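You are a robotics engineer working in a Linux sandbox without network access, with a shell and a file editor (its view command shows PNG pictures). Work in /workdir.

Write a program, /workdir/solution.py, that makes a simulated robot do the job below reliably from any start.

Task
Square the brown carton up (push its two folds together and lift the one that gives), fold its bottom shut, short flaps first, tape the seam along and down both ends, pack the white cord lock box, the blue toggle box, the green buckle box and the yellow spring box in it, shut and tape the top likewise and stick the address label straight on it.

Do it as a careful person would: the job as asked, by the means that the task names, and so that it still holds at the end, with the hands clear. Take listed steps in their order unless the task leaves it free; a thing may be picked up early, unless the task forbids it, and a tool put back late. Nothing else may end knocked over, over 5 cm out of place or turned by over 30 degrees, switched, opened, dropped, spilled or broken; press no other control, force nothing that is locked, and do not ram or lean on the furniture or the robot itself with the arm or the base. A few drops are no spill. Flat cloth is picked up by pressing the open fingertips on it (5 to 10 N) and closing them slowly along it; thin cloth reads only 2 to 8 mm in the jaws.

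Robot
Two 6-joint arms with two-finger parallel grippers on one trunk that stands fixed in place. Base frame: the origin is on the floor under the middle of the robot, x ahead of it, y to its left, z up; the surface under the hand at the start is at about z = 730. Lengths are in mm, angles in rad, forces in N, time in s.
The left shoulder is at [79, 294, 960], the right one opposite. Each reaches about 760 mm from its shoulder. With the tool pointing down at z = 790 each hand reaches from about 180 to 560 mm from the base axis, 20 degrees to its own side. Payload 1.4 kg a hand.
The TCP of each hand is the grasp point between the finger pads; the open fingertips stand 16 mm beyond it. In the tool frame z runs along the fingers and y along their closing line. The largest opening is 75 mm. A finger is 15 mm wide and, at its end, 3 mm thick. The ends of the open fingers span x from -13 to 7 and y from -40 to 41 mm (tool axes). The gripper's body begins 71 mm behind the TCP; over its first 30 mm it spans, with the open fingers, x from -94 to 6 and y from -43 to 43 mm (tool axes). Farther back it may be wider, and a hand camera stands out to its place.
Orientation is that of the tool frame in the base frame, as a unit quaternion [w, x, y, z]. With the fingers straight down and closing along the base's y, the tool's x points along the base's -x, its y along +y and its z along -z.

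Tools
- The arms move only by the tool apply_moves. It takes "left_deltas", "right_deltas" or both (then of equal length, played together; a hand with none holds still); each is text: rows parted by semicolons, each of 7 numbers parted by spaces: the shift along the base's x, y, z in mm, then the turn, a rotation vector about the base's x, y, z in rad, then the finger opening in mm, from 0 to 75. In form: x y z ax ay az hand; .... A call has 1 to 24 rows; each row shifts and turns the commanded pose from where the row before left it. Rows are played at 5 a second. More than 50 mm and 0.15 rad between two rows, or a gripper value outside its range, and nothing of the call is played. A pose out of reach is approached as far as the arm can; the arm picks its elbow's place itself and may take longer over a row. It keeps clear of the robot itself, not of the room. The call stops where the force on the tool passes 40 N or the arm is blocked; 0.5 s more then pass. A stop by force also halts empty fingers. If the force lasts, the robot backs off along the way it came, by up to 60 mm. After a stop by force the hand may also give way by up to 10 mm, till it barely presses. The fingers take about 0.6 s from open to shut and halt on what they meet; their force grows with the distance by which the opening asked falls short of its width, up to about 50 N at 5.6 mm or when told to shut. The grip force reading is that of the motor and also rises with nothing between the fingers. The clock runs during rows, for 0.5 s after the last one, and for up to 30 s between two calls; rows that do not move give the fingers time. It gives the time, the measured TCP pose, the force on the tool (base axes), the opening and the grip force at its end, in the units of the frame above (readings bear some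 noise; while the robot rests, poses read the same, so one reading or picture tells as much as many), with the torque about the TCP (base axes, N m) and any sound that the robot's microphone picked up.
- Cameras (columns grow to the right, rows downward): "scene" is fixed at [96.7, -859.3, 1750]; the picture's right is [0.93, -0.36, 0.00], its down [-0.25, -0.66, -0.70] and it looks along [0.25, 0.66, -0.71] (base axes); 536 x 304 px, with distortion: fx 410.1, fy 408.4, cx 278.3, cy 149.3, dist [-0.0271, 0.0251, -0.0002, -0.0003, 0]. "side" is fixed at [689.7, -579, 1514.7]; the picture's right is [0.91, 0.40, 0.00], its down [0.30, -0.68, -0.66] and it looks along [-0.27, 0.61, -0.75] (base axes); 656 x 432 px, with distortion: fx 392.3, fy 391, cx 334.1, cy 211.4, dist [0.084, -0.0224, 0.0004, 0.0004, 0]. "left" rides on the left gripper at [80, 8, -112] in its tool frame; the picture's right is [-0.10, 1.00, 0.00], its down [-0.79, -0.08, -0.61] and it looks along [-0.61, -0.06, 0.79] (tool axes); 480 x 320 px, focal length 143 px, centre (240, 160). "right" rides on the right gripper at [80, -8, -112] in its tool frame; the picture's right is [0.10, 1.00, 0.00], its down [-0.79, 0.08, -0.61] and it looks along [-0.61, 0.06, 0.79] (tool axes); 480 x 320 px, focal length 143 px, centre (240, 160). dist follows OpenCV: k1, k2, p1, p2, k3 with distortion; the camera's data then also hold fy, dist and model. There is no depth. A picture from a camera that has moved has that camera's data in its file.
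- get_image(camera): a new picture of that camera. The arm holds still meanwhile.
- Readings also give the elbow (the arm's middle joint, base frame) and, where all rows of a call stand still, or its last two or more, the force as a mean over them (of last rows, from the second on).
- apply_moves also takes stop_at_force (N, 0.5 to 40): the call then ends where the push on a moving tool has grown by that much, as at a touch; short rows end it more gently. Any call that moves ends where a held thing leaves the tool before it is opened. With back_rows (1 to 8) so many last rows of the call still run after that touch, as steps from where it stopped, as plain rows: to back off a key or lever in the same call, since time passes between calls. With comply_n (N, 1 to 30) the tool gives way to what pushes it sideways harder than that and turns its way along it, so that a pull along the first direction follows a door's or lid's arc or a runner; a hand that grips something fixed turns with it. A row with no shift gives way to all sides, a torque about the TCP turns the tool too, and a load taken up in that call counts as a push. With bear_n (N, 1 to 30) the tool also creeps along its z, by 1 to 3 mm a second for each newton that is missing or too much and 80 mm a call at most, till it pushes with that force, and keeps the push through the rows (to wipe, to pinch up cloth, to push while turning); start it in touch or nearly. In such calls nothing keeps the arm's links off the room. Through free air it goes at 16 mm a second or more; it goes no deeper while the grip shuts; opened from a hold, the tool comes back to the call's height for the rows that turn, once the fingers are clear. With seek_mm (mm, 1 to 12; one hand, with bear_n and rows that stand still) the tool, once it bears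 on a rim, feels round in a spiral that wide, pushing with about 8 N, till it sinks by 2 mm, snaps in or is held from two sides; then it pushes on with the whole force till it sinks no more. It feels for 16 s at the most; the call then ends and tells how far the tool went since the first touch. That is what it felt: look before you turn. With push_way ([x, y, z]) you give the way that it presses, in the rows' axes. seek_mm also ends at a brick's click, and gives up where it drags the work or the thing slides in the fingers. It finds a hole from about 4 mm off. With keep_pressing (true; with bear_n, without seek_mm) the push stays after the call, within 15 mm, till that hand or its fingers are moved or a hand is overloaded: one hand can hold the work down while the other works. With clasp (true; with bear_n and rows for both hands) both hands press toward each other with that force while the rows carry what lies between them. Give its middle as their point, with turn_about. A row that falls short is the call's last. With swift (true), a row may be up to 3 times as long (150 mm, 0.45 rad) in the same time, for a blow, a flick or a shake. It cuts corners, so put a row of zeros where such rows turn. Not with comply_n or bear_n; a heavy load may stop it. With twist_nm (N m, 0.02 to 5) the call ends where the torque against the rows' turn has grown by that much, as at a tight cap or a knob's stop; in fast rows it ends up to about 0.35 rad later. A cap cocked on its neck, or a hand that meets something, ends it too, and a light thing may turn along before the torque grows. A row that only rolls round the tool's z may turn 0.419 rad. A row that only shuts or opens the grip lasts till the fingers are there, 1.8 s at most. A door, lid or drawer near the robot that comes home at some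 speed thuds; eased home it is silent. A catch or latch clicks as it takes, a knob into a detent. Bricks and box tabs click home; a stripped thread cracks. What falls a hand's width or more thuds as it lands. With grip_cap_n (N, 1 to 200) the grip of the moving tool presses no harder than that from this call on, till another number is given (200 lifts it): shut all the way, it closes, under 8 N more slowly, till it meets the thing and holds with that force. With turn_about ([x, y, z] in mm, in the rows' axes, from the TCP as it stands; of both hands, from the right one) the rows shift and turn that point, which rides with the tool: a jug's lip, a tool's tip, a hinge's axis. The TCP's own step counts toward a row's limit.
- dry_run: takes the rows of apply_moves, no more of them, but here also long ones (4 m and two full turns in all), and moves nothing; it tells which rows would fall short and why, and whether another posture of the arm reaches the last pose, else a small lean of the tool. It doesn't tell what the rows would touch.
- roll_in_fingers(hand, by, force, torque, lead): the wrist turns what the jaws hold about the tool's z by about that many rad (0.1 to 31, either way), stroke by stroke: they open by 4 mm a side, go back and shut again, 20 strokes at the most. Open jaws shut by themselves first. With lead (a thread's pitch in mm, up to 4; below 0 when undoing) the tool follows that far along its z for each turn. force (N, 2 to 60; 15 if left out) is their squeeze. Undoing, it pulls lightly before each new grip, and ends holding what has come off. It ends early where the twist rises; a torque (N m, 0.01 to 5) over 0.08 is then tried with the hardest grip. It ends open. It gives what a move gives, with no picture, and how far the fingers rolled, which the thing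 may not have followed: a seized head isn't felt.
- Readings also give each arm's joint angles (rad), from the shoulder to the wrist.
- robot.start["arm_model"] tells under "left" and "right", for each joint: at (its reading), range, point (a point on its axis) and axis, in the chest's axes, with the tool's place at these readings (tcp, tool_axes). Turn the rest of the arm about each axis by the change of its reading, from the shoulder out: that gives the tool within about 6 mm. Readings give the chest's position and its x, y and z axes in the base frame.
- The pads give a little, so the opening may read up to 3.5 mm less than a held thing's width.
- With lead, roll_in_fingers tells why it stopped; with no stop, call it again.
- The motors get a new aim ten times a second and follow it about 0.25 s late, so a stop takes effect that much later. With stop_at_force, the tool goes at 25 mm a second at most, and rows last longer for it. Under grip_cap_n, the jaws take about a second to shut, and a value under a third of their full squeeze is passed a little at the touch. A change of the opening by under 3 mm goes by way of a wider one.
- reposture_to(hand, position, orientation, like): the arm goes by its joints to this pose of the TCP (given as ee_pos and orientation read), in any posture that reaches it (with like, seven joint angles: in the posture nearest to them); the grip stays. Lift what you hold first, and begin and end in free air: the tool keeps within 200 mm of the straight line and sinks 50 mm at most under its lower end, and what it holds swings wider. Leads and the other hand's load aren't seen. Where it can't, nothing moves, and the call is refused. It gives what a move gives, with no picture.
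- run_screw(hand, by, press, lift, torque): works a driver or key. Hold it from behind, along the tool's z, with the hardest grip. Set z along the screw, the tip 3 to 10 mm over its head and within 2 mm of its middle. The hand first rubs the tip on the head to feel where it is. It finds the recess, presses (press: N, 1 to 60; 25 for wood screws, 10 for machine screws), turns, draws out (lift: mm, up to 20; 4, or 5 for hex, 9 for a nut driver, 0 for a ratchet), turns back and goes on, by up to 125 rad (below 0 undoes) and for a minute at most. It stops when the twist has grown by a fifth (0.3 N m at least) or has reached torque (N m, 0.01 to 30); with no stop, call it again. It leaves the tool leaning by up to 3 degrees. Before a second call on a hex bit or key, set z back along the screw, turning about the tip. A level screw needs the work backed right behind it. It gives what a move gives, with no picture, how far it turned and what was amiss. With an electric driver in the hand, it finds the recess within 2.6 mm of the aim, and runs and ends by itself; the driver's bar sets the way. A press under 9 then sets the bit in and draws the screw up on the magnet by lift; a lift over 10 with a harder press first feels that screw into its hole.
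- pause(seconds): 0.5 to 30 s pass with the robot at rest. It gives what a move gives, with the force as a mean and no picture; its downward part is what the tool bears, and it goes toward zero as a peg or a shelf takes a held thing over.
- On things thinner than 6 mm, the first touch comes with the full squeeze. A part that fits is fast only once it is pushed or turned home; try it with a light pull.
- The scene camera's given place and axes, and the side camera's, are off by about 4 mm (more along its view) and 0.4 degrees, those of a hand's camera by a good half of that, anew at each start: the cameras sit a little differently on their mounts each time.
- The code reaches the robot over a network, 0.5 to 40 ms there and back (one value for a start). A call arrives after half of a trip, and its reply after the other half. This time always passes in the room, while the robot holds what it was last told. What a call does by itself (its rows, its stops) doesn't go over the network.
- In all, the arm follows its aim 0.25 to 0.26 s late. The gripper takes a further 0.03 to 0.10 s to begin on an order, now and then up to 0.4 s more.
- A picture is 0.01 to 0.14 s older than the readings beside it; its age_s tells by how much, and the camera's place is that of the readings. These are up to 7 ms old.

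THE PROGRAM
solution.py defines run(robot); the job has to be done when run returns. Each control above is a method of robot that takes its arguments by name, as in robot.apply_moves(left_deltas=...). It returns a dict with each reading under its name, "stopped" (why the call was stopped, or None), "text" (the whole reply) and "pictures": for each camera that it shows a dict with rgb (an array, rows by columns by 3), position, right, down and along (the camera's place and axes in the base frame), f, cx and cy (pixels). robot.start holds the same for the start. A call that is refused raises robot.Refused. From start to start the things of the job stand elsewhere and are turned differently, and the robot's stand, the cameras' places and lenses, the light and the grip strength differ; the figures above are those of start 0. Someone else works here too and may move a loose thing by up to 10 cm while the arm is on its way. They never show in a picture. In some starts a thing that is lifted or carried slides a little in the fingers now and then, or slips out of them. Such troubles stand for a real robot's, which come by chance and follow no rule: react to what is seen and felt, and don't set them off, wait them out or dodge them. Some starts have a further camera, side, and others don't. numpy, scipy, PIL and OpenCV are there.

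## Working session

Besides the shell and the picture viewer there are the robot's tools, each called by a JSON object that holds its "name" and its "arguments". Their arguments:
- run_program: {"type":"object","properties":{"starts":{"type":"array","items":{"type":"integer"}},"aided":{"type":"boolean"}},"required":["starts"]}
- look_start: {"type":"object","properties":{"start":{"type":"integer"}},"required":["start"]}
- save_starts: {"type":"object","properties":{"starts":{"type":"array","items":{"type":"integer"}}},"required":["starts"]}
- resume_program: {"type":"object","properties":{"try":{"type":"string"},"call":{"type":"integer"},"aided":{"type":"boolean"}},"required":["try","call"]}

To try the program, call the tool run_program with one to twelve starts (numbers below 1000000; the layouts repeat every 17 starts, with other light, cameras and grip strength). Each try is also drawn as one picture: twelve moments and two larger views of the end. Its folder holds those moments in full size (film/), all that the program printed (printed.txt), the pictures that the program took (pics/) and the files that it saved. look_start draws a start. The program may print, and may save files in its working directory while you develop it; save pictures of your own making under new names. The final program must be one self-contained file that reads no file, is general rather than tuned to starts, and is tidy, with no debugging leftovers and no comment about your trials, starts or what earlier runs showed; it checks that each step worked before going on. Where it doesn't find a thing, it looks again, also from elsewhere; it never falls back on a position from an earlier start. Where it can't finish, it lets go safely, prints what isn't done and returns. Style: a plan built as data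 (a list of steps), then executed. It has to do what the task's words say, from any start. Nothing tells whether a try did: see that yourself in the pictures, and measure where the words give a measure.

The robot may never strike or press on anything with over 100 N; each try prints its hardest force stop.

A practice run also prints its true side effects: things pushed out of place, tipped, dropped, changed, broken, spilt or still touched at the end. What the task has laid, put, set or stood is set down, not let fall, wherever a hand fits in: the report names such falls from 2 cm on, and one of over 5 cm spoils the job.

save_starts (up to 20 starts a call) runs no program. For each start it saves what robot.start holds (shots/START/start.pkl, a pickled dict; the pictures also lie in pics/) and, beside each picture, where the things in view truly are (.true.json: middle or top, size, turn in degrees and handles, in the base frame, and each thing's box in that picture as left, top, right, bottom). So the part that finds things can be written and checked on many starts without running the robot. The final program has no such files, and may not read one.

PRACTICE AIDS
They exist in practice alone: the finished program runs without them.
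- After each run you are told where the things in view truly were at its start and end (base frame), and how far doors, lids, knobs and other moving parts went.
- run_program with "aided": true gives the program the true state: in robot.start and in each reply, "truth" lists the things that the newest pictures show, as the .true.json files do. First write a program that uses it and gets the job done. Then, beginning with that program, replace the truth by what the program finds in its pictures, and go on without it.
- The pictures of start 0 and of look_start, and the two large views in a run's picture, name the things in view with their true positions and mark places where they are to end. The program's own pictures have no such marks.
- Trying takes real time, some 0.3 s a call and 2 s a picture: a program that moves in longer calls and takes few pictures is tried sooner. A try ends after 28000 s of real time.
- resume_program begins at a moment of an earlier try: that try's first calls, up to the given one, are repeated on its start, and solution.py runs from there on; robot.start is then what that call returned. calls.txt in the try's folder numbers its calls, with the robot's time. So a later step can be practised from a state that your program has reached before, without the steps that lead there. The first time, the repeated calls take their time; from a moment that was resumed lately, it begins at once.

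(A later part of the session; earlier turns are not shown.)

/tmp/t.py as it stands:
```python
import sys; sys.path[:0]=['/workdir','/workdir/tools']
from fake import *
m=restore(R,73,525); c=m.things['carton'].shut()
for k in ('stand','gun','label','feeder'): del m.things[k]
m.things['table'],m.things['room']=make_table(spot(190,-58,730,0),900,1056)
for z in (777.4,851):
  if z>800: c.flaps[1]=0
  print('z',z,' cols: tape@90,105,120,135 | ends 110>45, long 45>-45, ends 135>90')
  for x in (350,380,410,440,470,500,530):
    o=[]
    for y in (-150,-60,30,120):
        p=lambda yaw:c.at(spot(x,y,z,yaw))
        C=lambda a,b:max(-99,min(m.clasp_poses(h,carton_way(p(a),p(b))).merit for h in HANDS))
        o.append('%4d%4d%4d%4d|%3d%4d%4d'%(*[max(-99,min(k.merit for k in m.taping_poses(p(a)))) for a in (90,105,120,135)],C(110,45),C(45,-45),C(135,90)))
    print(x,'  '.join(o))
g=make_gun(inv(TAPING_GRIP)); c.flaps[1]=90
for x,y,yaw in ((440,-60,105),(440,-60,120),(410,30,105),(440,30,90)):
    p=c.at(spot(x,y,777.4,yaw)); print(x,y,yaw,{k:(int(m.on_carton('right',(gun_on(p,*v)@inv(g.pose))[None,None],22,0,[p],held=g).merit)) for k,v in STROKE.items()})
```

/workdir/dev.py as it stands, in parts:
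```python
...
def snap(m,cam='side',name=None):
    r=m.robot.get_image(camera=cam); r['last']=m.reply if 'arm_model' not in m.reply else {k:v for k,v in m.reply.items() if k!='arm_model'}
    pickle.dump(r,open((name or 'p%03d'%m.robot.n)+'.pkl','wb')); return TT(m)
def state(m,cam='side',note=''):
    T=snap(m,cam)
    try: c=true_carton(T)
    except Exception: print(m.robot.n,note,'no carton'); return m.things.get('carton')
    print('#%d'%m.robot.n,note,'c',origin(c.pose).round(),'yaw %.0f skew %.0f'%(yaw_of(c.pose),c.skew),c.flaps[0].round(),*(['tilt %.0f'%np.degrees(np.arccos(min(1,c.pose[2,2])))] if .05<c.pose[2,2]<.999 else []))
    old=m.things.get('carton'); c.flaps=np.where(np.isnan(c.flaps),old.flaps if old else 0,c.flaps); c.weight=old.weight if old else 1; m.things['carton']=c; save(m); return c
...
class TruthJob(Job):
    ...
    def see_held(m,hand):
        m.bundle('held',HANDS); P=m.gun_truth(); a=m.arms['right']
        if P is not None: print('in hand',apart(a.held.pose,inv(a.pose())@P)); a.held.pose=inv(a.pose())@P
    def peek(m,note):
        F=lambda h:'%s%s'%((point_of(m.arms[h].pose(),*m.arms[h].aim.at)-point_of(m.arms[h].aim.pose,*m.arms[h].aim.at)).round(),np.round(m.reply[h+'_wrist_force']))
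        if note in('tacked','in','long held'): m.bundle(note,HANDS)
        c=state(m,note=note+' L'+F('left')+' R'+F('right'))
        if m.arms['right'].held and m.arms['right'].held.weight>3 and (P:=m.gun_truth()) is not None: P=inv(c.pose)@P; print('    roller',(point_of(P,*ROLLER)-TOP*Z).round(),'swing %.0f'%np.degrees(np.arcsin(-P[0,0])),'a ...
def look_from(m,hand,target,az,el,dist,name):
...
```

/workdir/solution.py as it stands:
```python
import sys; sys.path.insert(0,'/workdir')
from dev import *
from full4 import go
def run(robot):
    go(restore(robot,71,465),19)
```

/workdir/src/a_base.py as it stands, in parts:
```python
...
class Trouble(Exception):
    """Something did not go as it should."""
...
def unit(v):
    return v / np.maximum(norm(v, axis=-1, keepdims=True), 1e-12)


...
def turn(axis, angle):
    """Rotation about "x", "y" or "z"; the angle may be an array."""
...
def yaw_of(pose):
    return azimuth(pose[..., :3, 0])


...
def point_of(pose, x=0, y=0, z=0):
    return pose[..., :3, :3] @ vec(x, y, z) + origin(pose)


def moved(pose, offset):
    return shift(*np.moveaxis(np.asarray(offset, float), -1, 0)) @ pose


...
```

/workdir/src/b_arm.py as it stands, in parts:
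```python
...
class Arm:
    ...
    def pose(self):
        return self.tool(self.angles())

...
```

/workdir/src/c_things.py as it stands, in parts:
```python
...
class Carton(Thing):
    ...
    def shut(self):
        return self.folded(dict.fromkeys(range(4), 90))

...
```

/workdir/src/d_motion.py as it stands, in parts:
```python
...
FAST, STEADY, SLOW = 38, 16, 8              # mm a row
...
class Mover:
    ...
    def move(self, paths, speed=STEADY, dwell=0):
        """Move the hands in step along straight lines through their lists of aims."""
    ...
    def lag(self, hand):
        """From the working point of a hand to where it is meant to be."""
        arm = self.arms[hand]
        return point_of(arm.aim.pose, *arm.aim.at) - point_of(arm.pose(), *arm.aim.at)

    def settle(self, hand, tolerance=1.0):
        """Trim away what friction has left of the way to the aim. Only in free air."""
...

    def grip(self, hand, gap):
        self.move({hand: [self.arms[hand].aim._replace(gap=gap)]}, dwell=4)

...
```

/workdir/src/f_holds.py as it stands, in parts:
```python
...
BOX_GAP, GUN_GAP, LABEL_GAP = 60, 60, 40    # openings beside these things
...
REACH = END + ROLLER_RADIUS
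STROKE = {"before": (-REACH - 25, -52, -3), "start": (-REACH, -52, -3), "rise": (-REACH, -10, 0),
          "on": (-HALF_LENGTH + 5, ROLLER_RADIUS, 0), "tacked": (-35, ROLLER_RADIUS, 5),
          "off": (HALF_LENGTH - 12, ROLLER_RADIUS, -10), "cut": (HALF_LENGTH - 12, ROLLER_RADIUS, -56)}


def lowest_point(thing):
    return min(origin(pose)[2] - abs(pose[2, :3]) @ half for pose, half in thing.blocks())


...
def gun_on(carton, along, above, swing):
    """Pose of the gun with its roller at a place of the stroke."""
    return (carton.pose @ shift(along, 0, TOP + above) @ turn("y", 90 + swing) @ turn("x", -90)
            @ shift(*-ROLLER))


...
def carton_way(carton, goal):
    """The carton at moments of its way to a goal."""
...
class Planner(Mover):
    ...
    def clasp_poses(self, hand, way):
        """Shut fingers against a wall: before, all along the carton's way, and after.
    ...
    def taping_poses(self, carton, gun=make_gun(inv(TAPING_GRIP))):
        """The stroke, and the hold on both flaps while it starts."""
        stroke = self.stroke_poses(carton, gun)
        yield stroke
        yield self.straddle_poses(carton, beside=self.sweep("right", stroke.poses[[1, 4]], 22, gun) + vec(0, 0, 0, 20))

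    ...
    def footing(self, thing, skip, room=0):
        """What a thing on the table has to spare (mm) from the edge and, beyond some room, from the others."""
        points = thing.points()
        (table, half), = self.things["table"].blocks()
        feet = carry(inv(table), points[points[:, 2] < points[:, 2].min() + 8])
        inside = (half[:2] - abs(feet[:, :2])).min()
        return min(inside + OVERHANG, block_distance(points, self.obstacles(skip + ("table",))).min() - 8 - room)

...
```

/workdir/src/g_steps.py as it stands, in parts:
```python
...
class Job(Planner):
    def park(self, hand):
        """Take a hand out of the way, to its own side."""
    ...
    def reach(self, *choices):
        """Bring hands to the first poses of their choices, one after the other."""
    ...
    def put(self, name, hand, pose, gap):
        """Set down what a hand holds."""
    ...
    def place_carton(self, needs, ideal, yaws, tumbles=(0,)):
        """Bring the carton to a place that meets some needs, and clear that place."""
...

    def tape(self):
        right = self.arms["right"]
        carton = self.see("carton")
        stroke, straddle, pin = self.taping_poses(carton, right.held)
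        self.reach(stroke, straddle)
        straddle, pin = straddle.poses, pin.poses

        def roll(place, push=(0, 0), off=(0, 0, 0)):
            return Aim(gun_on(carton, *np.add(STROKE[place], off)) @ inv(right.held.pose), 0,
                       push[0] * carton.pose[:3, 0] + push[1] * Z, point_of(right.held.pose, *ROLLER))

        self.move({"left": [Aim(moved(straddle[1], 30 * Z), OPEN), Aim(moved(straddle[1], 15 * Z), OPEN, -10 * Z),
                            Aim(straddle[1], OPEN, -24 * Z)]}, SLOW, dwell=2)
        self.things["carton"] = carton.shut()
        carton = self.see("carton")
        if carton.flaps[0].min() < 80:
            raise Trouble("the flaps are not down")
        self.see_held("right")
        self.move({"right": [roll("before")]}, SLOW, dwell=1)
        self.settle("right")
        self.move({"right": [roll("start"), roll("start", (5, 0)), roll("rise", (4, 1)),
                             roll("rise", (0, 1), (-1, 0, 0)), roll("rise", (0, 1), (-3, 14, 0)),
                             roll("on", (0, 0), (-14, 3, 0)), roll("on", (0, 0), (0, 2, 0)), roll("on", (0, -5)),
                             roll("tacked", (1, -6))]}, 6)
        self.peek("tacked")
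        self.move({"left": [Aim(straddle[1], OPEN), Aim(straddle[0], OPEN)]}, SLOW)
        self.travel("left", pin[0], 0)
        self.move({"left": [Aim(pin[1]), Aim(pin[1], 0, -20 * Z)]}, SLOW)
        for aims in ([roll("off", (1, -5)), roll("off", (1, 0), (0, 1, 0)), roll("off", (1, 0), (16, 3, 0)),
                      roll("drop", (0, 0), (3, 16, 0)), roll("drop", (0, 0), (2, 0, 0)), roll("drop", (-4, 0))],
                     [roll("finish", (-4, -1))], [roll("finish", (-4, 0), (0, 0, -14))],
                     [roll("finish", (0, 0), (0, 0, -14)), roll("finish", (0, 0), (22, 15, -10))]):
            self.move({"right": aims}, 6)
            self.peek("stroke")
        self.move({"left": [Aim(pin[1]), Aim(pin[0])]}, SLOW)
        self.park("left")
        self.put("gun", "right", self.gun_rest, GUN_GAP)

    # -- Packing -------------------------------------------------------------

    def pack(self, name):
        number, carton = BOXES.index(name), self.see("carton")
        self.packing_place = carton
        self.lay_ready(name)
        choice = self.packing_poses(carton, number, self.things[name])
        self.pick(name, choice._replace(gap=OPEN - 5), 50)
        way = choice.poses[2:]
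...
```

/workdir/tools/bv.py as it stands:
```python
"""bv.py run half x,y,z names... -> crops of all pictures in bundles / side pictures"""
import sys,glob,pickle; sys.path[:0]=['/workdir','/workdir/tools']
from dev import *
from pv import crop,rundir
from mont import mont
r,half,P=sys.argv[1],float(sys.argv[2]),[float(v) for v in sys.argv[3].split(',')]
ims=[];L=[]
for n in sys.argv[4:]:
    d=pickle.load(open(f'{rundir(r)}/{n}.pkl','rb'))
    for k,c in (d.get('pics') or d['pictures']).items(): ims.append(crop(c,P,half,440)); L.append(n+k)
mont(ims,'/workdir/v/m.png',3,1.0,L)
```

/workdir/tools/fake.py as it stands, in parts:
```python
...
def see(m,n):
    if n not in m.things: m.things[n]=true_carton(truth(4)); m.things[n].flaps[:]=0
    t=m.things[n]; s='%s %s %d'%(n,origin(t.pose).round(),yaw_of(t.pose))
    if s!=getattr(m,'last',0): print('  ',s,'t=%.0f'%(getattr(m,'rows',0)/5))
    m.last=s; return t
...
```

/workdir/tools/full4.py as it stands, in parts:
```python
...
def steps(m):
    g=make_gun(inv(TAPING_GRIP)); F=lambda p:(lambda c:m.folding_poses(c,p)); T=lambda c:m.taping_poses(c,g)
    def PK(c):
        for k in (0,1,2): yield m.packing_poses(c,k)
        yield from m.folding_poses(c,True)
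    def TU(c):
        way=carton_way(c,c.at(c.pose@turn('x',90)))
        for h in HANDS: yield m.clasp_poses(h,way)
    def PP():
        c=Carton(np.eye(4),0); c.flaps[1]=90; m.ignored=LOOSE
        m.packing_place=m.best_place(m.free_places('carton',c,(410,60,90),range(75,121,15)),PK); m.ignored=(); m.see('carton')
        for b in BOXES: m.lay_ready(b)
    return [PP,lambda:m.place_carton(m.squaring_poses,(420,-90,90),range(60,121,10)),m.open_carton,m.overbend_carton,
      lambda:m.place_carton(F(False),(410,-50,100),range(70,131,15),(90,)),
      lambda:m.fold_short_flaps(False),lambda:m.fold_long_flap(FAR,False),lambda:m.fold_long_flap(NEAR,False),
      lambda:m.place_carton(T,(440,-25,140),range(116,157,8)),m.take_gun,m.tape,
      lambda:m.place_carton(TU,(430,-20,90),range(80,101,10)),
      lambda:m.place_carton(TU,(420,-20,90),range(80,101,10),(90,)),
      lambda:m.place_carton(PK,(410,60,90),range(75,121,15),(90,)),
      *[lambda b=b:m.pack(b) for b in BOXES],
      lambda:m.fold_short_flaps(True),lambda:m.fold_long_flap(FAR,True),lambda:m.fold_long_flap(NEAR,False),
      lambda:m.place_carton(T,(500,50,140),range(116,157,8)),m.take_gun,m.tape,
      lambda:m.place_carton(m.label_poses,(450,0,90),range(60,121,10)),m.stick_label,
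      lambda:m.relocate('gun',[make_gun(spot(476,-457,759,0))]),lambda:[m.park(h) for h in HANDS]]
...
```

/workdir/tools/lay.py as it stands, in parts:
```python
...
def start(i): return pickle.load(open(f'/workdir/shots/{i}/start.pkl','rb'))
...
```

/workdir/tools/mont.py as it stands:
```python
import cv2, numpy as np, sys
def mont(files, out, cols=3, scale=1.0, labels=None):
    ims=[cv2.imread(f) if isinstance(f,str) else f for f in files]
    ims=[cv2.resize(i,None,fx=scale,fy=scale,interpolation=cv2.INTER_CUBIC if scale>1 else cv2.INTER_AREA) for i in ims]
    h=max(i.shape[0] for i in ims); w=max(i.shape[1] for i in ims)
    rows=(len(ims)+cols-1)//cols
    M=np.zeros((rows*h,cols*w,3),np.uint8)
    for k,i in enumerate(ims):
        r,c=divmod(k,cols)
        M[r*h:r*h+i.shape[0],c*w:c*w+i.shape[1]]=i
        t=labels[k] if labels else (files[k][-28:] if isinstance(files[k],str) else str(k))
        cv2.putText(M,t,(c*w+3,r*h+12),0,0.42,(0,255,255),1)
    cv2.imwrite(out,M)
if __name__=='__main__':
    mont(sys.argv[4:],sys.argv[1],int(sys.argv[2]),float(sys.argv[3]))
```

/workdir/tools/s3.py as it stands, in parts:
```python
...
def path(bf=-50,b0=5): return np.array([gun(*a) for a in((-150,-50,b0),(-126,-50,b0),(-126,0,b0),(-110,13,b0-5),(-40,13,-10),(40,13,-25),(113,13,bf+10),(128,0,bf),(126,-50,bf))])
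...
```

```bash
cd /workdir && python - <<'E'
s=open('src/f_holds.py').read()
s=s.replace('''"cut": (HALF_LENGTH - 12, ROLLER_RADIUS, -56)}''','''"cut": (REACH + 1, -6, -24)}''')
open('src/f_holds.py','w').write(s)
s=open('src/g_steps.py').read()
a=s.index("    def tape(self):"); b=s.index("    # -- Packing")
s=s[:a]+'''    def tape(self):
        """Lay a strip up the right end and along the seam, and cut it on the far edge."""
        right = self.arms["right"]
        carton = self.see("carton")
        stroke, straddle = self.taping_poses(carton, right.held)
        self.reach(stroke, straddle)
        straddle = straddle.poses

        def roll(place, push=(0, 0), off=(0, 0, 0)):
            return Aim(gun_on(carton, *np.add(STROKE[place], off)) @ inv(right.held.pose), 0,
                       push[0] * carton.pose[:3, 0] + push[1] * Z, point_of(right.held.pose, *ROLLER))

        self.move({"left": [Aim(moved(straddle[1], 30 * Z), OPEN), Aim(moved(straddle[1], 15 * Z), OPEN, -10 * Z),
                            Aim(straddle[1], OPEN, -24 * Z)]}, SLOW, dwell=2)
        self.things["carton"] = carton.shut()
        carton = self.see("carton")
        if carton.flaps[0].min() < 80:
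            raise Trouble("the flaps are not down")
        self.see_held("right")
        self.move({"right": [roll("before")]}, SLOW, dwell=1)
        self.settle("right")
        self.move({"right": [roll("start"), roll("start", (5, 0)), roll("rise", (4, 1)),
                             roll("rise", (0, 1), (-1, 0, 0)), roll("rise", (0, 1), (-3, 14, 0)),
                             roll("on", (0, 0), (-14, 3, 0)), roll("on", (0, 0), (0, 2, 0)), roll("on", (0, -6)),
                             roll("tacked", (1, -6.5))]}, 6)
        self.peek("tacked")
        self.move({"left": [Aim(straddle[1], OPEN), Aim(straddle[0], OPEN)]}, SLOW)
        self.park("left")
        self.move({"right": [roll("off", (1, -6.5))]}, 6)
        self.peek("off")
        self.move({"right": [roll("off", (1, -1), (12, 0, -10)), roll("cut", (0, -1), (0, 12, 0)), roll("cut", (0, -2))]}, 6)
        self.peek("cut")
        self.move({"right": [roll("cut"), roll("cut", off=(10, 70, 10))]}, SLOW)
        self.put("gun", "right", self.gun_rest, GUN_GAP)

'''+s[b:]
s=s.replace('''            if tumbles == (0,) and self.footing(carton, ("carton",)) > -8 \\
''','''            if tumbles == (0,) and min(yaws) - 10 < yaw_of(carton.pose) < max(yaws) + 10 \\
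                    and self.footing(carton, ("carton",)) > -8 \\
''')
open('src/g_steps.py','w').write(s)
s=open('tools/full4.py').read()
s=s.replace('''    def PP():''','''    def YW(c):
        way=carton_way(c,c.at(c.pose@turn('z',-95)))
        for h in HANDS: yield m.clasp_poses(h,way)
    TP=[lambda:m.place_carton(T,(440,0,105),range(90,136,15)),m.take_gun,m.tape,lambda:m.place_carton(YW,(460,0,45),(40,45,52)),lambda:m.place_carton(T,(450,0,-50),(-42,-50,-58)),m.take_gun,m.tape]
    def PP():''')
s=s.replace("lambda:m.place_carton(T,(440,-25,140),range(116,157,8)),m.take_gun,m.tape,","*TP,").replace("lambda:m.place_carton(T,(500,50,140),range(116,157,8)),m.take_gun,m.tape,","*TP,")
open('tools/full4.py','w').write(s)
E
python /tmp/t.py | cut -c1-150 | head -8; python tools/fake.py | tail -62 | tr '\n' ' ' | sed 's/   */ /g'; echo; python tools/fake.py 73 516 25
```

```text
z 777.4  cols: tape@90,105,120,135 | ends 110>45, long 45>-45, ends 135>90
350  -99 -99 -99   2|-22 -16  -1   -99 -99  15  16|-22 -16  -1   -99  10  15  23|-22 -21  -1    22  16  15  23|-10 -21  -5
380  -99   7   7  14|  4  -7  12   -99  12  23  23|-22  -7  12     9  23  23  23|  2 -17  12    23  23  23  23|  2  -8  12
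410    3  19  19  23| 15   7  21     4  23  23  23|  7   7  21    20  23  23  23|  7   7  21    23  23  23  23|  7   7  20
440   16  23  23  23| 14  19  20    17  23  23  23|  3  19  21    23  23  23  23| 16  29  21    23  23  23  23| 19  16  20
470   23  23  23  23| 19  21   3    23  23  23  23| 21  27  21    23  23  23  23| 21  27  21    23  23  23  23| 21  21  18
500   23  23  23  23| 20  10 -26    23  23  23  23| 21  21   3    23  23  23  23| 21  21   8    23  23  23  23| 21  13   1
530   23  23  23  23|  3   4 -99    23  23  23  23| 17   7 -26    23  23  23  23| 19   7 -26    23  23  23  23| 10   7 -26
== step 4 call 50 7s carton [420. -60. 809.] 90 t=107 == step 5 call 55 11s carton [380. -5. 852.] 100 t=126 == step 6 call 59 11s == step 7 call 71 12s == step 8 call 83 12s == step 9 call 83 12s gun [ 476. -457. 759.] 0 t=190 gun [ 360. -480. 759.] 75 t=215 == step 10 call 104 13s carton [380. -5. 852.] 100 t=231 == step 11 call 122 14s == step 12 call 127 15s carton [460. 0. 852.] 44 t=314 == step 13 call 132 16s gun [ 360. -480. 759.] 75 t=332 == step 14 call 140 17s carton [450. 0. 852.] 130 t=350 == step 15 call 158 19s ROUTE right 0 [-0.75, 0.7, 1.58, 0.89, 1.59, 1.08] [ 362.4 -536.6 815. ] other 421 {'room': 16, 'gun': 23} ROUTE right 0 [0.06, 0.81, 1.72, -0.22, 0.42, -0.43] [ 534. -121.4 853.2] other 257 {'carton': 21} == step 16 call 165 27s carton [430. -20. 852.] 89 t=437 == step 17 call 170 27s carton [420. -20. 809.] 90 t=451 == step 18 call 175 31s carton [380. 15. 777.] 75 t=469 white cord lock box [525. 378. 748.] -31 t=469 == step 19 call 188 31s carton [380. 15. 777.] 75 t=500 blue toggle box [325. 371. 748.] 72 t=500 == step 20 call 197 31s carton [380. 15. 777.] 75 t=528 green buckle box [420. 310. 748.] 0 t=528 == step 21 call 206 32s carton [380.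 15. 777.] 75 t=551 yellow spring box [493. 209. 748.] -37 t=551 == step 22 call 218 32s carton [380. 15. 777.] 75 t=577 == step 23 call 222 32s == step 24 call 234 33s == step 25 call 246 34s == step 26 call 251 36s gun [ 360. -480. 759.] 75 t=655 == step 27 call 259 37s carton [440. -0. 777.] 105 t=671 == step 28 call 277 39s == step 29 call 282 40s carton [460. 0. 777.] 44 t=755 == step 30 call 287 41s gun [ 360. -480. 759.] 75 t=774 == step 31 call 295 41s carton [450. -0. 777.] 130 t=791 == step 32 call 313 43s == step 33 call 318 49s carton [450. 0. 777.] 89 t=873 label [ 643. -357. 805.] 0 t=873 == step 34 call 335 50s gun [ 360. -480. 759.] 75 t=927 gun [ 476. -457. 759.] 0 t=946 == step 35 call 348 50s 
== step 25 call 516 0s
   carton [412.  92. 777.] 91 t=0
== step 26 call 516 0s
   gun [ 360. -476.  759.] 75 t=0
== step 27 call 524 1s
   carton [412.  92. 777.] 91 t=16
== step 28 call 542 2s
== step 29 call 547 3s
   carton [460.   0. 777.] 45 t=101
== step 30 call 552 4s
   gun [ 360. -476.  759.] 75 t=121
== step 31 call 560 5s
   carton [450.   0. 777.] 130 t=138
== step 32 call 578 6s
== step 33 call 583 7s
   carton [450.  -0. 777.] 89 t=218
   label [ 643. -357.  805.] 0 t=218
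== step 34 call 600 8s
   gun [ 360. -476.  759.] 75 t=274
   gun [ 476. -457.  759.] 0 t=294
== step 35 call 613 8s
```

```bash
cd /workdir && sed -i 's/go(restore(robot,71,465),19)/go(restore(robot,73,516),25)/' solution.py
```

```text
(no output)
```

{"name": "resume_program", "arguments": {"try": "073_start4", "call": 516, "aided": true}}

```text
start 4: the program crashed; ended at 1027 s after 75 calls; force stops 0; side effects: none; picture: runs/074_start4/film.png
truly, at the start (base frame, mm): white cord lock box middle [525.0, 378.0, 748.0], turned 149.0 degrees; brown carton inside top [408.0, 23.0, 808.0], turned -90.0 degrees; blue toggle box middle [325.0, 371.0, 748.0], turned -108.0 degrees; green buckle box middle [616.0, 167.0, 748.0], turned -173.0 degrees; yellow spring box middle [493.0, 209.0, 748.0], turned 143.0 degrees; address label middle [643.0, -357.0, 805.0], turned -90.0 degrees; brown carton back bottom flap middle [364.0, -127.0, 741.0], turned to 0.0 degrees (shut 90.0, open 0.0); brown carton left bottom flap middle [368.0, 58.0, 738.0], turned to 0.0 degrees (shut 90.0, open 0.0); brown carton front bottom flap middle [364.0, 23.0, 732.0], turned to 0.0 degrees (shut 90.0, open 0.0); brown carton right bottom flap middle [368.0, -162.0, 734.0], turned to -0.0 degrees (shut 90.0, open 0.0); brown carton left wall middle [448.0, 58.0, 738.0], turned to 2.0 degrees (shut 90.0, open 0.0); brown carton back wall middle [448.0, -127.0, 741.0], turned to 178.0 degrees (shut 90.0, open 0.0); brown carton right wall middle [448.0, -162.0, 734.0], turned to 2.0 degrees (shut 90.0, open 0.0); brown carton left top flap middle [528.0, 58.0, 738.0], turned to 0.0 degrees (shut 90.0, open 0.0); brown carton front top flap middle [532.0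, 23.0, 732.0], turned to 0.0 degrees (shut 90.0, open 0.0); brown carton back top flap middle [532.0, -127.0, 741.0], turned to 0.0 degrees (shut 90.0, open 0.0)
truly, at the end (base frame, mm): brown carton middle [518.0, 306.0, 777.0], turned -104.0 degrees; address label middle [643.0, -357.0, 805.0], turned -90.0 degrees; brown carton back top flap middle [406.0, 331.0, 823.0], turned to 89.9 degrees (shut 90.0, open 0.0); brown carton front top flap middle [481.0, 316.0, 823.0], turned to 89.9 degrees (shut 90.0, open 0.0); brown carton right top flap middle [424.0, 252.0, 819.0], turned to 89.7 degrees (shut 90.0, open 0.0); brown carton left top flap middle [463.0, 395.0, 813.0], turned to 100.0 degrees (shut 90.0, open 0.0); brown carton back wall middle [369.0, 341.0, 777.0], turned to 91.5 degrees (shut 90.0, open 0.0); brown carton left wall middle [471.0, 432.0, 777.0], turned to 88.5 degrees (shut 90.0, open 0.0); brown carton right wall middle [416.0, 215.0, 777.0], turned to 88.5 degrees (shut 90.0, open 0.0)
truly, parts that move: brown carton back bottom flap turns from 90 (shut) to 0 (open) degrees: 0 at the start, 0 to 0 on the way, 0 at the end; brown carton left bottom flap turns from 90 (shut) to 0 (open) degrees: 0 at the start, 0 to 89.9 on the way, 89.7 at the end; brown carton front bottom flap turns from 90 (shut) to 0 (open) degrees: 0 at the start, 0 to 0 on the way, 0 at the end; brown carton right bottom flap turns from 90 (shut) to 0 (open) degrees: -0 at the start, -0 to -0 on the way, -0 at the end; brown carton left wall turns from 90 (shut) to 0 (open) degrees: 2 at the start, 2 to 88.5 on the way, 88.5 at the end; brown carton back wall turns from 90 (shut) to 0 (open) degrees: 178 at the start, 91.5 to 178 on the way, 91.5 at the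 end; brown carton right wall turns from 90 (shut) to 0 (open) degrees: 2 at the start, 2 to 88.5 on the way, 88.5 at the end; brown carton left top flap turns from 90 (shut) to 0 (open) degrees: 0 at the start, 0 to 100.2 on the way, 100 at the end
== step 25 call 516 0s
#525  c [412.  93. 777.] yaw 92 skew -2 [100.  52.  88.  50.]
== step 26 call 525 19s
#531 gun [ 363. -476.  759.] 74 0
#537 gun [ 363. -476.  759.] 74 0
== step 27 call 544 57s
#548  c [412.  93. 777.] yaw 92 skew -2 [100.  52.  88.  50.]
#557  c [412.  93. 777.] yaw 92 skew -2 [100.  88.  90.  90.]
in hand (np.float64(4.120180946243138), np.float64(1.505899650165473))
  !! 563 heard: rip, snap, rip
  !! 564 heard: rip, snap
#567 tacked L[-6.  2. -5.][-3.  2. 26.] R[-28. -89. -50.][-1. -5. -3.] c [412.  93. 777.] yaw 92 skew -2 [100.  90.  90.  90.]
    roller [-128.   32.  -40.] swing 21 axis [ 6. 57.  7.]
#571 off L[ 1. -1. -1.][1. 0. 0.] R[-22. -56. -61.][ 0. -2. -4.] c [428. 254. 777.] yaw 79 skew -2 [100.  90.  90.  90.]
    roller [-129.   19.  -52.] swing 5 axis [-13.  56.   6.]
#573 cut L[ 1. -1. -1.][ 0. -0.  1.] R[ -4. -22. -23.][-0. -0. -4.] c [442. 320. 777.] yaw 76 skew -2 [100.  90.  90.  90.]
    roller [-129.    7.  -31.] swing -18 axis [-14.  55.   2.]
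== step 28 call 581 215s
#591  c [443. 323. 777.] yaw 76 skew -2 [100.  90.  90.  90.]
Traceback (most recent call last):
  File "solution.py", line 5, in run
    go(restore(robot,73,516),25)
    ~~^^^^^^^^^^^^^^^^^^^^^^^^^^
  File "/workdir/tools/full4.py", line 34, in go
    if first<=k<=last: save(m); print('== step',k,'call',m.robot.n,'%.0fs'%(time.time()-t0)); f()
                                                                                              ~^^
  File "/workdir/tools/full4.py", line 14, in <lambda>
    TP=[lambda:m.place_carton(T,(440,0,105),range(90,136,15)),m.take_gun,m.tape,lambda:m.place_carton(YW,(460,0,45),(40,45,52)),lambda:m.place_carton(T,(450,0,-50),(-42,-50,-58)),m.take_gun,m.tape]
                                                                                       ~~~~~~~~~~~~~~^^^^^^^^^^^^^^^^^^^^^^^^^^
  File "/workdir/src/g_steps.py", line 155, in place_carton
    raise Trouble("no place to work on the carton")
core.Trouble: no place to work on the carton
```

```bash
cd /workdir && python - <<'E'
s=open('src/d_motion.py').read()
s=s.replace('''    def grip(self, hand, gap):''','''    def steer(self, hand, aims, trim=np.zeros(3)):
        """Move a hand that bears on a surface, and keep it on its course. Gives the last trim."""
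        for aim in aims:
            self.move({hand: [aim._replace(pose=moved(aim.pose, trim))]}, 6, dwell=1)
            miss, normal = self.lag(hand) - trim, unit(aim.force)
            if norm(miss) > 25:
                raise Trouble(f"the {hand} hand has left its course")
            trim = trim + 0.7 * (miss - normal * (miss @ normal))
            self.peek("steer")
        return trim

    def grip(self, hand, gap):''')
open('src/d_motion.py','w').write(s)
s=open('src/f_holds.py').read()
a=s.index("STROKE = {"); b=s.index("def lowest_point")
s=s[:a]+'''STROKE = {"before": (-REACH - 25, -52, -3), "start": (-REACH, -52, -3), "rise": (-REACH, -8, 0),
          "on": (-HALF_LENGTH + 8, ROLLER_RADIUS, 0), "tacked": (-35, ROLLER_RADIUS, 0),
          "off": (HALF_LENGTH - 12, ROLLER_RADIUS, -10), "cut": (REACH + 1, -6, -24)}


'''+s[b:]
open('src/f_holds.py','w').write(s)
s=open('src/g_steps.py').read()
a=s.index('''        self.move({"right": [roll("start"), roll("start", (5, 0))'''); b=s.index('''        self.peek("cut")''')
s=s[:a]+'''        self.move({"right": [roll("start")]}, 6)
        self.steer("right", [roll("start", (5, 0)), roll("rise", (5, 0), (0, -22, 0)), roll("rise", (4.5, 0))])
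        self.move({"right": [roll("rise", off=(-3, 0, 0)), roll("rise", off=(-5, 20, 0)),
                             roll("on", off=(-16, 9, 0)), roll("on", off=(0, 8, 0))]}, 6, dwell=1)
        self.settle("right")
        trim = self.steer("right", [roll("on", (0, -3)), roll("on", (0, -6.5)),
                                    roll("tacked", (0, -6.5), (-35, 0, 0)), roll("tacked", (0, -6.5))])
        self.peek("tacked")
        self.move({"left": [Aim(straddle[1], OPEN), Aim(straddle[0], OPEN)]}, SLOW)
        self.park("left")
        self.steer("right", [roll("off", (0, -6.5), (-45 * k, 0, 3 * k)) for k in (2, 1, 0)], trim)
        self.move({"right": [roll("off", (1, -1), (12, 0, -10)), roll("cut", (0, -1), (0, 12, 0)), roll("cut", (0, -2))]}, 6)
'''+s[b:]
open('src/g_steps.py','w').write(s)
s=open('dev.py').read()
s=s.replace("""        c=state(m,note=note+' L'+F('left')+' R'+F('right'))
""","""        if note=='steer': snap(m); c=m.things['carton']; print('#%d'%m.robot.n,F('right'),end='')
        else: c=state(m,note=note+' L'+F('left')+' R'+F('right'))
""")
open('dev.py','w').write(s)
E
python tools/fake.py 74 544 27 | tail -3;  sed -i 's/go(restore(robot,73,516),25)/go(restore(robot,73,516),25)/' solution.py
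```

```text
   gun [ 363. -476.  759.] 74 t=284
   gun [ 476. -457.  759.] 0 t=303
== step 35 call 659 5s
```

{"name": "resume_program", "arguments": {"try": "073_start4", "call": 516, "aided": true}}

```text
start 4: the program ran to its end; ended at 1377 s after 302 calls; force stops 0; side effects: none; picture: runs/075_start4/film.png
truly, at the start (base frame, mm): white cord lock box middle [525.0, 378.0, 748.0], turned 149.0 degrees; brown carton inside top [408.0, 23.0, 808.0], turned -90.0 degrees; blue toggle box middle [325.0, 371.0, 748.0], turned -108.0 degrees; green buckle box middle [616.0, 167.0, 748.0], turned -173.0 degrees; yellow spring box middle [493.0, 209.0, 748.0], turned 143.0 degrees; address label middle [643.0, -357.0, 805.0], turned -90.0 degrees; brown carton back bottom flap middle [364.0, -127.0, 741.0], turned to 0.0 degrees (shut 90.0, open 0.0); brown carton left bottom flap middle [368.0, 58.0, 738.0], turned to 0.0 degrees (shut 90.0, open 0.0); brown carton front bottom flap middle [364.0, 23.0, 732.0], turned to 0.0 degrees (shut 90.0, open 0.0); brown carton right bottom flap middle [368.0, -162.0, 734.0], turned to -0.0 degrees (shut 90.0, open 0.0); brown carton left wall middle [448.0, 58.0, 738.0], turned to 2.0 degrees (shut 90.0, open 0.0); brown carton back wall middle [448.0, -127.0, 741.0], turned to 178.0 degrees (shut 90.0, open 0.0); brown carton right wall middle [448.0, -162.0, 734.0], turned to 2.0 degrees (shut 90.0, open 0.0); brown carton left top flap middle [528.0, 58.0, 738.0], turned to 0.0 degrees (shut 90.0, open 0.0); brown carton front top flap middle [532.0, 23.0, 732.0], turned to 0.0 degrees (shut 90.0, open 0.0); brown carton back top flap middle [532.0, -127.0, 741.0], turned to 0.0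 degrees (shut 90.0, open 0.0)
truly, at the end (base frame, mm): brown carton middle [373.0, 3.0, 777.0], turned 83.0 degrees; address label middle [419.0, -1.0, 826.0], turned -7.0 degrees; brown carton left wall middle [437.0, -115.0, 777.0], turned to 88.4 degrees (shut 90.0, open 0.0); brown carton left top flap middle [440.0, -78.0, 813.0], turned to 99.7 degrees (shut 90.0, open 0.0); red tape gun middle [482.0, -458.0, 759.0], turned 0.0 degrees; brown carton front top flap middle [411.0, -2.0, 823.0], turned to 90.3 degrees (shut 90.0, open 0.0); brown carton back top flap middle [489.0, -7.0, 823.0], turned to 90.0 degrees (shut 90.0, open 0.0); brown carton back wall middle [526.0, -11.0, 777.0], turned to 91.6 degrees (shut 90.0, open 0.0); label feeder middle [669.0, -358.0, 767.0], turned -90.0 degrees
truly, parts that move: brown carton back bottom flap turns from 90 (shut) to 0 (open) degrees: 0 at the start, 0 to 90 on the way, 90 at the end; brown carton left bottom flap turns from 90 (shut) to 0 (open) degrees: 0 at the start, 0 to 89.7 on the way, 89.7 at the end; brown carton front bottom flap turns from 90 (shut) to 0 (open) degrees: 0 at the start, 0 to 90 on the way, 90 at the end; brown carton right bottom flap turns from 90 (shut) to 0 (open) degrees: -0 at the start, -0 to -0 on the way, -0 at the end; brown carton left wall turns from 90 (shut) to 0 (open) degrees: 2 at the start, 2 to 88.5 on the way, 88.4 at the end; brown carton back wall turns from 90 (shut) to 0 (open) degrees: 178 at the start, 91.5 to 178 on the way, 91.6 at the end; brown carton right wall turns from 90 (shut) to 0 (open) degrees: 2 at the start, 2 to 88.5 on the way, 88.4 at the end; brown carton left top flap turns from 90 (shut) to 0 (open) degrees: 0 at the start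, 0 to 100.1 on the way, 99.7 at the end
. -2.  1.] R[ 3.  1. 10.][1. 0. 0.] c [412.  93. 777.] yaw 92 skew -2 [100.  90.  90.  90.]
    roller [128.   3.   1.] swing -24 axis [-2. 57. -1.]
== step 28 call 604 289s
#613  c [413.  93. 777.] yaw 92 skew -2 [nan 90. 90. 90.]
#619  c [412.  93. 777.] yaw 92 skew -2 [100.  90.  90.  90.]
== step 29 call 622 345s
#631  c [466.  -5. 777.] yaw 48 skew -2 [100.  90.  90.  90.]
#638  c [466.  -5. 777.] yaw 48 skew -2 [100.  90.  90.  90.]
== step 30 call 641 399s
#648 gun [ 368. -472.  759.] 74 0
#653 gun [ 368. -472.  759.] 74 0
#671 gun [ 364. -472.  759.] 75 0
#677 gun [ 364. -472.  759.] 75 0
== step 31 call 681 477s
#685  c [453.   3. 777.] yaw 144 skew -2 [ 90.  90. 100.  90.]
#693  c [453.   3. 777.] yaw 144 skew -2 [ 90.  90. 100.  90.]
in hand (np.float64(5.185205871524843), np.float64(1.3940495776864914))
#702 [-1.  1.  0.][ 5. -2. -5.]    roller [-126.   -1.  -52.] swing -3 axis [-0. 57. -0.]
  !! 703 heard: snap, rip
#704 [-1.  0. -2.][ 6. -2. -5.]    roller [-125.   -0.  -33.] swing -0 axis [ 2. 57.  0.]
#706 [-2. -1. -3.][ 3. -4. -5.]    roller [-126.   -2.  -12.] swing -0 axis [ 4. 57.  0.]
#712 [-0. -2. -0.][ 1. -1. -0.]    roller [-104.   -0.   12.] swing 0 axis [ 1. 57.  0.]
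#714 [ 1. -3. -0.][ 0. -0.  4.]    roller [-104.    1.   12.] swing 0 axis [-1. 57.  0.]
#716 [ 8. -5.  1.][ 2. -0.  2.]    roller [-80.  -5.  12.] swing 1 axis [ 5. 57. -1.]
#718 [10. -4.  1.][ 2. -0.  2.]    roller [-39.  -4.  12.] swing 1 axis [ 2. 57. -1.]
#721 tacked L[-18.  16.  -8.][-1.  1. 30.] R[10. -4.  1.][ 2. -0.  2.] c [453.   3. 777.] yaw 144 skew -2 [ 90.  90. 100.  90.]
    roller [-39.  -4.  12.] swing 1 axis [ 2. 57. -1.]
#725 [11. -5.  1.][1. 0. 1.]    roller [ 5. -2. 13.] swing -3 axis [ 2. 57. -1.]
#727 [11. -5.  2.][1. 1. 3.]    roller [51. -1. 12.] swing -6 axis [ 2. 57. -1.]
#729 [10. -5.  1.][1. 0. 2.]    roller [98. -1. 12.] swing -9 axis [ 2. 57. -1.]
  !! 730 heard: snap
#731 cut L[ 0. -2. -1.][2. 0. 1.] R[4. 1. 8.][ 0. -0.  1.] c [453.   3. 777.] yaw 144 skew -2 [ 90.  90. 100.  90.]
    roller [124.  -5.   0.] swing -23 axis [ 0. 57. -1.]
== step 32 call 739 700s
#747  c [453.   3. 777.] yaw 144 skew -2 [ 90.  90. 100.  90.]
#755  c [453.   3. 777.] yaw 144 skew -2 [ 90.  90. 100.  90.]
== step 33 call 758 771s
#766  c [451.  -4. 777.] yaw 84 skew -2 [ nan  90. 100.  90.]
#773 label [ 643. -357.  805.] 0 0
== step 34 call 793 977s
#798 gun [ 366. -471.  759.] 76 0
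#816 gun [ 482. -458.  759.] 0 0
== step 35 call 816 1033s
[end: call 818]
```

```bash
cd /workdir; sed -n 6,34p runs/075_start4/printed.txt | cut -c1-150; python tools/bv.py 75 190 440,20,800 p603 p613 p631 p685 p747 p766 p816 b765 2>&1 | tail -3; ls runs/075_start4 | tr '\n' ' '
```

```text
== step 27 call 544 60s
#548  c [412.  93. 777.] yaw 92 skew -2 [100.  52.  88.  50.]
#558  c [412.  93. 777.] yaw 92 skew -2 [100.  90.  90.  90.]
in hand (np.float64(7.3207004397334945), np.float64(3.4010112657449554))
#567 [2. 1. 3.][-1. -6. -3.]    roller [-125.   -1.  -50.] swing -3 axis [-1. 57. -0.]
  !! 568 heard: snap, rip
#569 [2. 1. 1.][ 0. -5. -5.]    roller [-126.    1.  -31.] swing -0 axis [-1. 57. -0.]
#571 [3. 1. 1.][ 0. -5. -5.]    roller [-126.    1.   -9.] swing -0 axis [-1. 57. -0.]
#577 [ 1. -2.  1.][ 0. -1.  0.]    roller [-106.    1.   12.] swing 0 axis [-1. 57. -0.]
#579 [ 3. -5.  1.][-0. -2.  3.]    roller [-106.    1.   12.] swing 1 axis [-1. 57. -0.]
#581 [  5. -10.   2.][ 0. -0.  2.]    roller [-81.  -0.  12.] swing 2 axis [ 1. 57.  0.]
#583 [ 6. -8.  3.][-0. -2.  2.]    roller [-39.   0.  13.] swing 1 axis [ 2. 57.  0.]
#586 tacked L[-4.  2. -4.][-1.  0. 25.] R[ 6. -8.  3.][-0. -2.  2.] c [412.  93. 777.] yaw 92 skew -2 [100.  90.  90.  90.]
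    roller [-39.   0.  13.] swing 1 axis [ 2. 57.  0.]
#590 [ 6. -7.  2.][-1. -1.  2.]    roller [ 6.  1. 13.] swing -3 axis [ 1. 57.  0.]
#592 [ 5. -8.  3.][ 1. -1.  2.]    roller [50.  5. 13.] swing -6 axis [-1. 57.  0.]
#594 [ 5. -7.  3.][-1. -1.  3.]    roller [96.  2. 13.] swing -9 axis [ 1. 57.  0.]
  !! 595 heard: snap
#596 cut L[0. 1. 1.][ 1. -2.  1.] R[ 3.  1. 10.][1. 0. 0.] c [412.  93. 777.] yaw 92 skew -2 [100.  90.  90.  90.]
    roller [128.   3.   1.] swing -24 axis [-2. 57. -1.]
== step 28 call 604 289s
#613  c [413.  93. 777.] yaw 92 skew -2 [nan 90. 90. 90.]
#619  c [412.  93. 777.] yaw 92 skew -2 [100.  90.  90.  90.]
== step 29 call 622 345s
#631  c [466.  -5. 777.] yaw 48 skew -2 [100.  90.  90.  90.]
#638  c [466.  -5. 777.] yaw 48 skew -2 [100.  90.  90.  90.]
== step 30 call 641 399s
#648 gun [ 368. -472.  759.] 74 0
#653 gun [ 368. -472.  759.] 74 0
    d=pickle.load(open(f'{rundir(r)}/{n}.pkl','rb'))
                  ~~~~^^^^^^^^^^^^^^^^^^^^^^^^^^^^^
FileNotFoundError: [Errno 2] No such file or directory: '/workdir/runs/075_start4/p603.pkl'
b524.pkl b530.pkl b536.pkl b547.pkl b557.pkl b560.pkl b585.pkl b612.pkl b618.pkl b630.pkl b637.pkl b647.pkl b652.pkl b670.pkl b676.pkl b684.pkl b692.pkl b695.pkl b720.pkl b746.pkl b754.pkl b765.pkl b772.pkl b797.pkl b815.pkl calls.txt film film.png p525.pkl p531.pkl p537.pkl p548.pkl p558.pkl p567.pkl p569.pkl p571.pkl p577.pkl p579.pkl p581.pkl p583.pkl p586.pkl p590.pkl p592.pkl p594.pkl p596.pkl p613.pkl p619.pkl p631.pkl p638.pkl p648.pkl p653.pkl p671.pkl p677.pkl p685.pkl p693.pkl p702.pkl p704.pkl p706.pkl p712.pkl p714.pkl p716.pkl p718.pkl p721.pkl p725.pkl p727.pkl p729.pkl p731.pkl p747.pkl p755.pkl p766.pkl p773.pkl p798.pkl p816.pkl pics printed.txt s516.pk s525.pk s531.pk s537.pk s544.pk s548.pk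 s558.pk s586.pk s596.pk s604.pk s613.pk s619.pk s622.pk s631.pk s638.pk s641.pk s648.pk s653.pk s671.pk s677.pk s681.pk s685.pk s693.pk s721.pk s731.pk s739.pk s747.pk s755.pk s758.pk s766.pk s773.pk s793.pk s798.pk s816.pk s818.pk solution.py 
```

View /workdir/runs/075_start4/film.png

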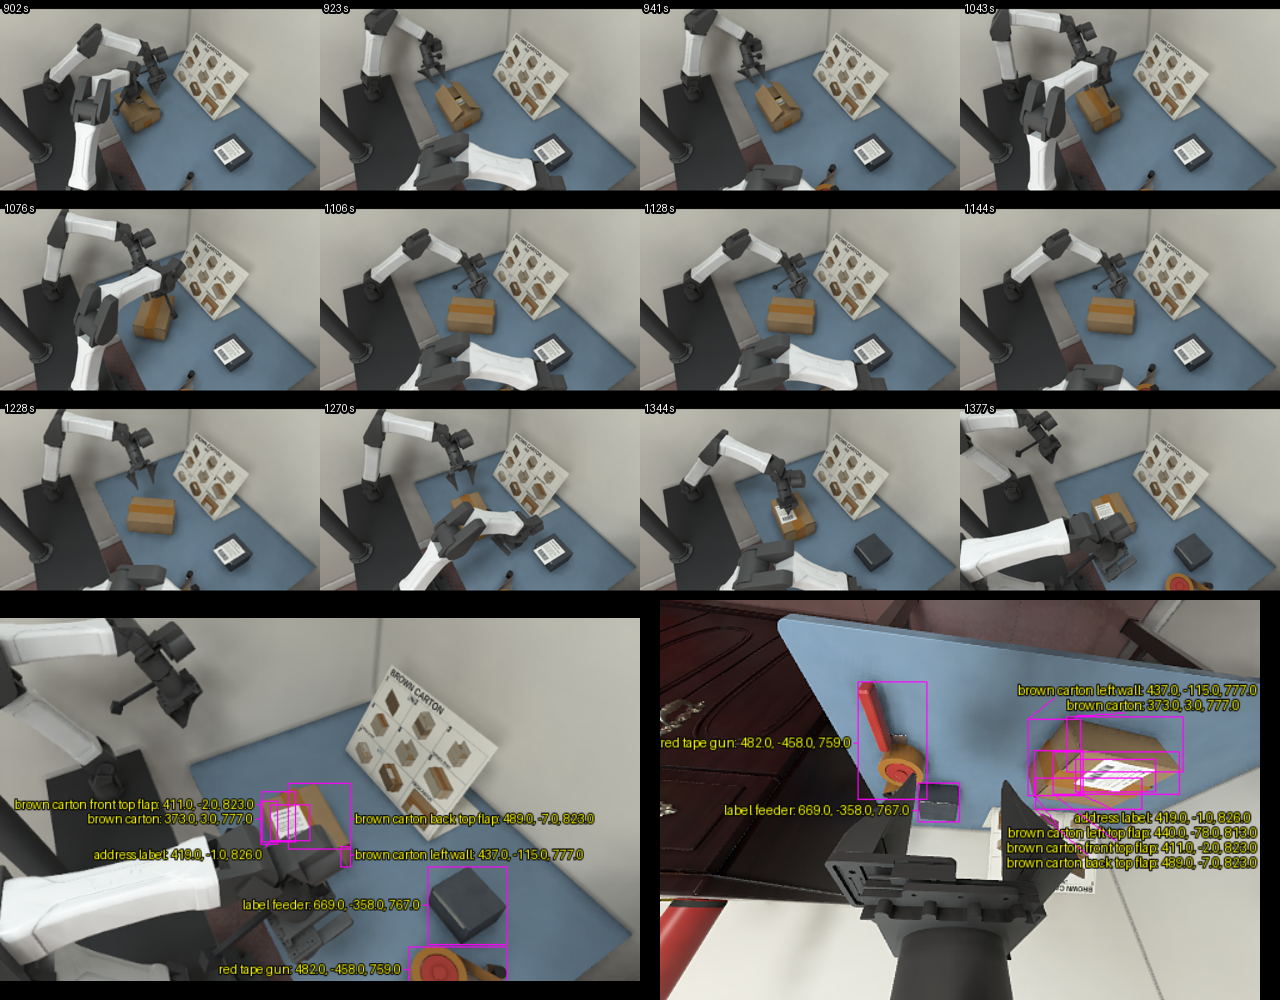

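```bash
cd /workdir
python tools/bv.py 75 170 440,20,800 p613 p631 p685 p747 p798 p816
```

```text
(no output)
```

View /workdir/v/m.png

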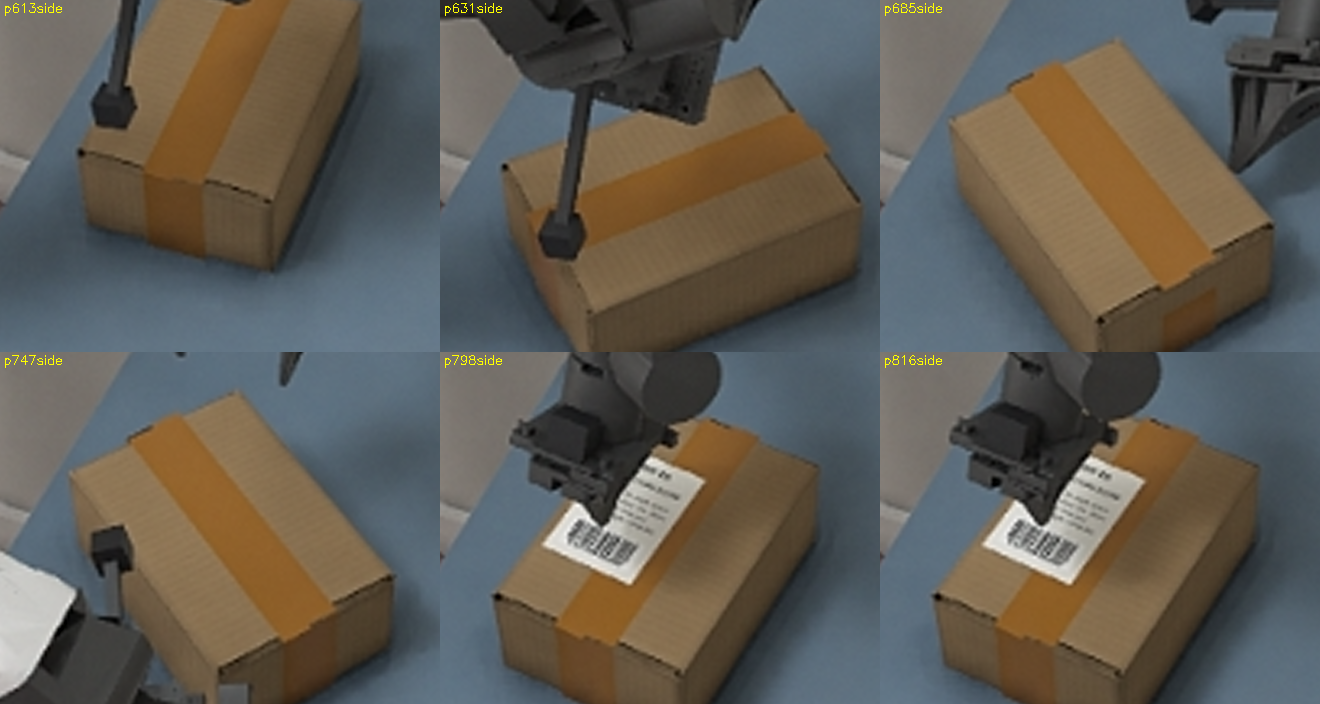

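```bash
cd /workdir && python - <<'E'
import sys; sys.path[:0]=['/workdir','/workdir/tools']
from lay import *
mont([start(i)['pictures']['scene']['rgb'][:,:,::-1] for i in list(range(17))+[19,21,22]],'v/m.png',4,0.72)
s=start(0); print({k:(v if k!='rgb' else v.shape) for k,v in s['pictures']['scene'].items()}); print({k:(v if k!='rgb' else v.shape) for k,v in s['pictures']['left'].items()})
for i in range(17): s=start(i); print(i,s['left_ee_pos'],s['right_ee_pos'],np.round(s['pictures']['scene']['position']),np.round(s['pictures']['side']['position']))
E
```

```text
{'position': array([  96.7, -859.3, 1750. ]), 'right': array([ 0.93, -0.36,  0.  ]), 'down': array([-0.25, -0.66, -0.7 ]), 'along': array([ 0.25,  0.66, -0.71]), 'f': 410.1, 'cx': 278.3, 'cy': 149.3, 'fy': 408.4, 'dist': array([-0.03,  0.03, -0.  , -0.  ,  0.  ]), 'model': 'radial', 'age_s': 0.1, 'rgb': (304, 536, 3)}
{'position': array([ 265.2,  197.7, 1057.2]), 'right': array([ 0.1 ,  0.99, -0.  ]), 'down': array([ 0.79, -0.08,  0.61]), 'along': array([ 0.61, -0.07, -0.79]), 'f': 142.8, 'cx': 240.0, 'cy': 160.0, 'age_s': 0.032, 'rgb': (320, 480, 3)}
0 [345.2, 189.2, 945.1] [268.5, -43.0, 946.5] [  97. -859. 1750.] [ 690. -579. 1515.]
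1 [296.7, 261.4, 999.5] [271.3, -18.4, 946.8] [ 202. -597. 1894.] [ 711. -386. 1635.]
2 [185.4, 623.8, 947.5] [272.0, 6.3, 947.4] [ 852.   56. 1634.] [ 755. -923. 1956.]
3 [297.8, 256.9, 981.3] [272.1, -12.6, 946.6] [ 481. -726. 1457.] [ -469. -1054.  1890.]
4 [338.8, 262.8, 945.8] [264.6, -63.8, 1009.2] [ 203. -580. 1613.] [ 786. -754. 1874.]
5 [383.6, 308.2, 946.5] [262.1, -73.0, 982.6] [ 301. -633. 1415.] [  119. -1230.  1832.]
6 [313.4, 241.0, 945.4] [324.2, -83.7, 946.5] [ 137. -712. 1344.] [ 730. -629. 1469.]
7 [304.1, 251.2, 980.4] [267.3, -50.4, 946.6] [ 749. -463. 1619.] [-152. -970. 1545.]
8 [330.6, 216.3, 973.0] [271.0, -42.0, 979.5] [ 269. -690. 1345.] [  168. -1334.  1716.]
9 [298.9, 258.5, 945.8] [327.8, -67.8, 946.3] [ 788. -896. 1701.] [ 121. -650. 1484.]
10 [346.1, 186.4, 946.0] [311.1, -120.3, 946.2] [  72. -809. 1712.] [ 886. -413. 1611.]
11 [246.8, 305.7, 943.9] [271.7, -4.6, 946.4] [ 305. -583. 1404.] [  696. -1059.  1994.]
12 [294.1, 264.7, 1016.5] [272.8, -19.8, 982.8] [ 664. -874. 1691.] [ 190.  323. 1796.]
13 [320.0, 305.6, 1001.5] [267.6, -54.4, 945.8] [ 684. -663. 1431.] [   3. -980. 1628.]
14 [310.5, 244.8, 983.6] [270.0, -8.3, 946.3] [ 268. -552. 1365.] [   46. -1159.  1746.]
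15 [321.2, 89.1, 967.2] [304.4, -250.2, 1018.1] [ -91. -708. 1368.] [ 296.  367. 2065.]
16 [320.4, 233.2, 986.4] [263.5, -73.4, 992.5] [ 234. -756. 1431.] [ 831. -660. 1940.]
```

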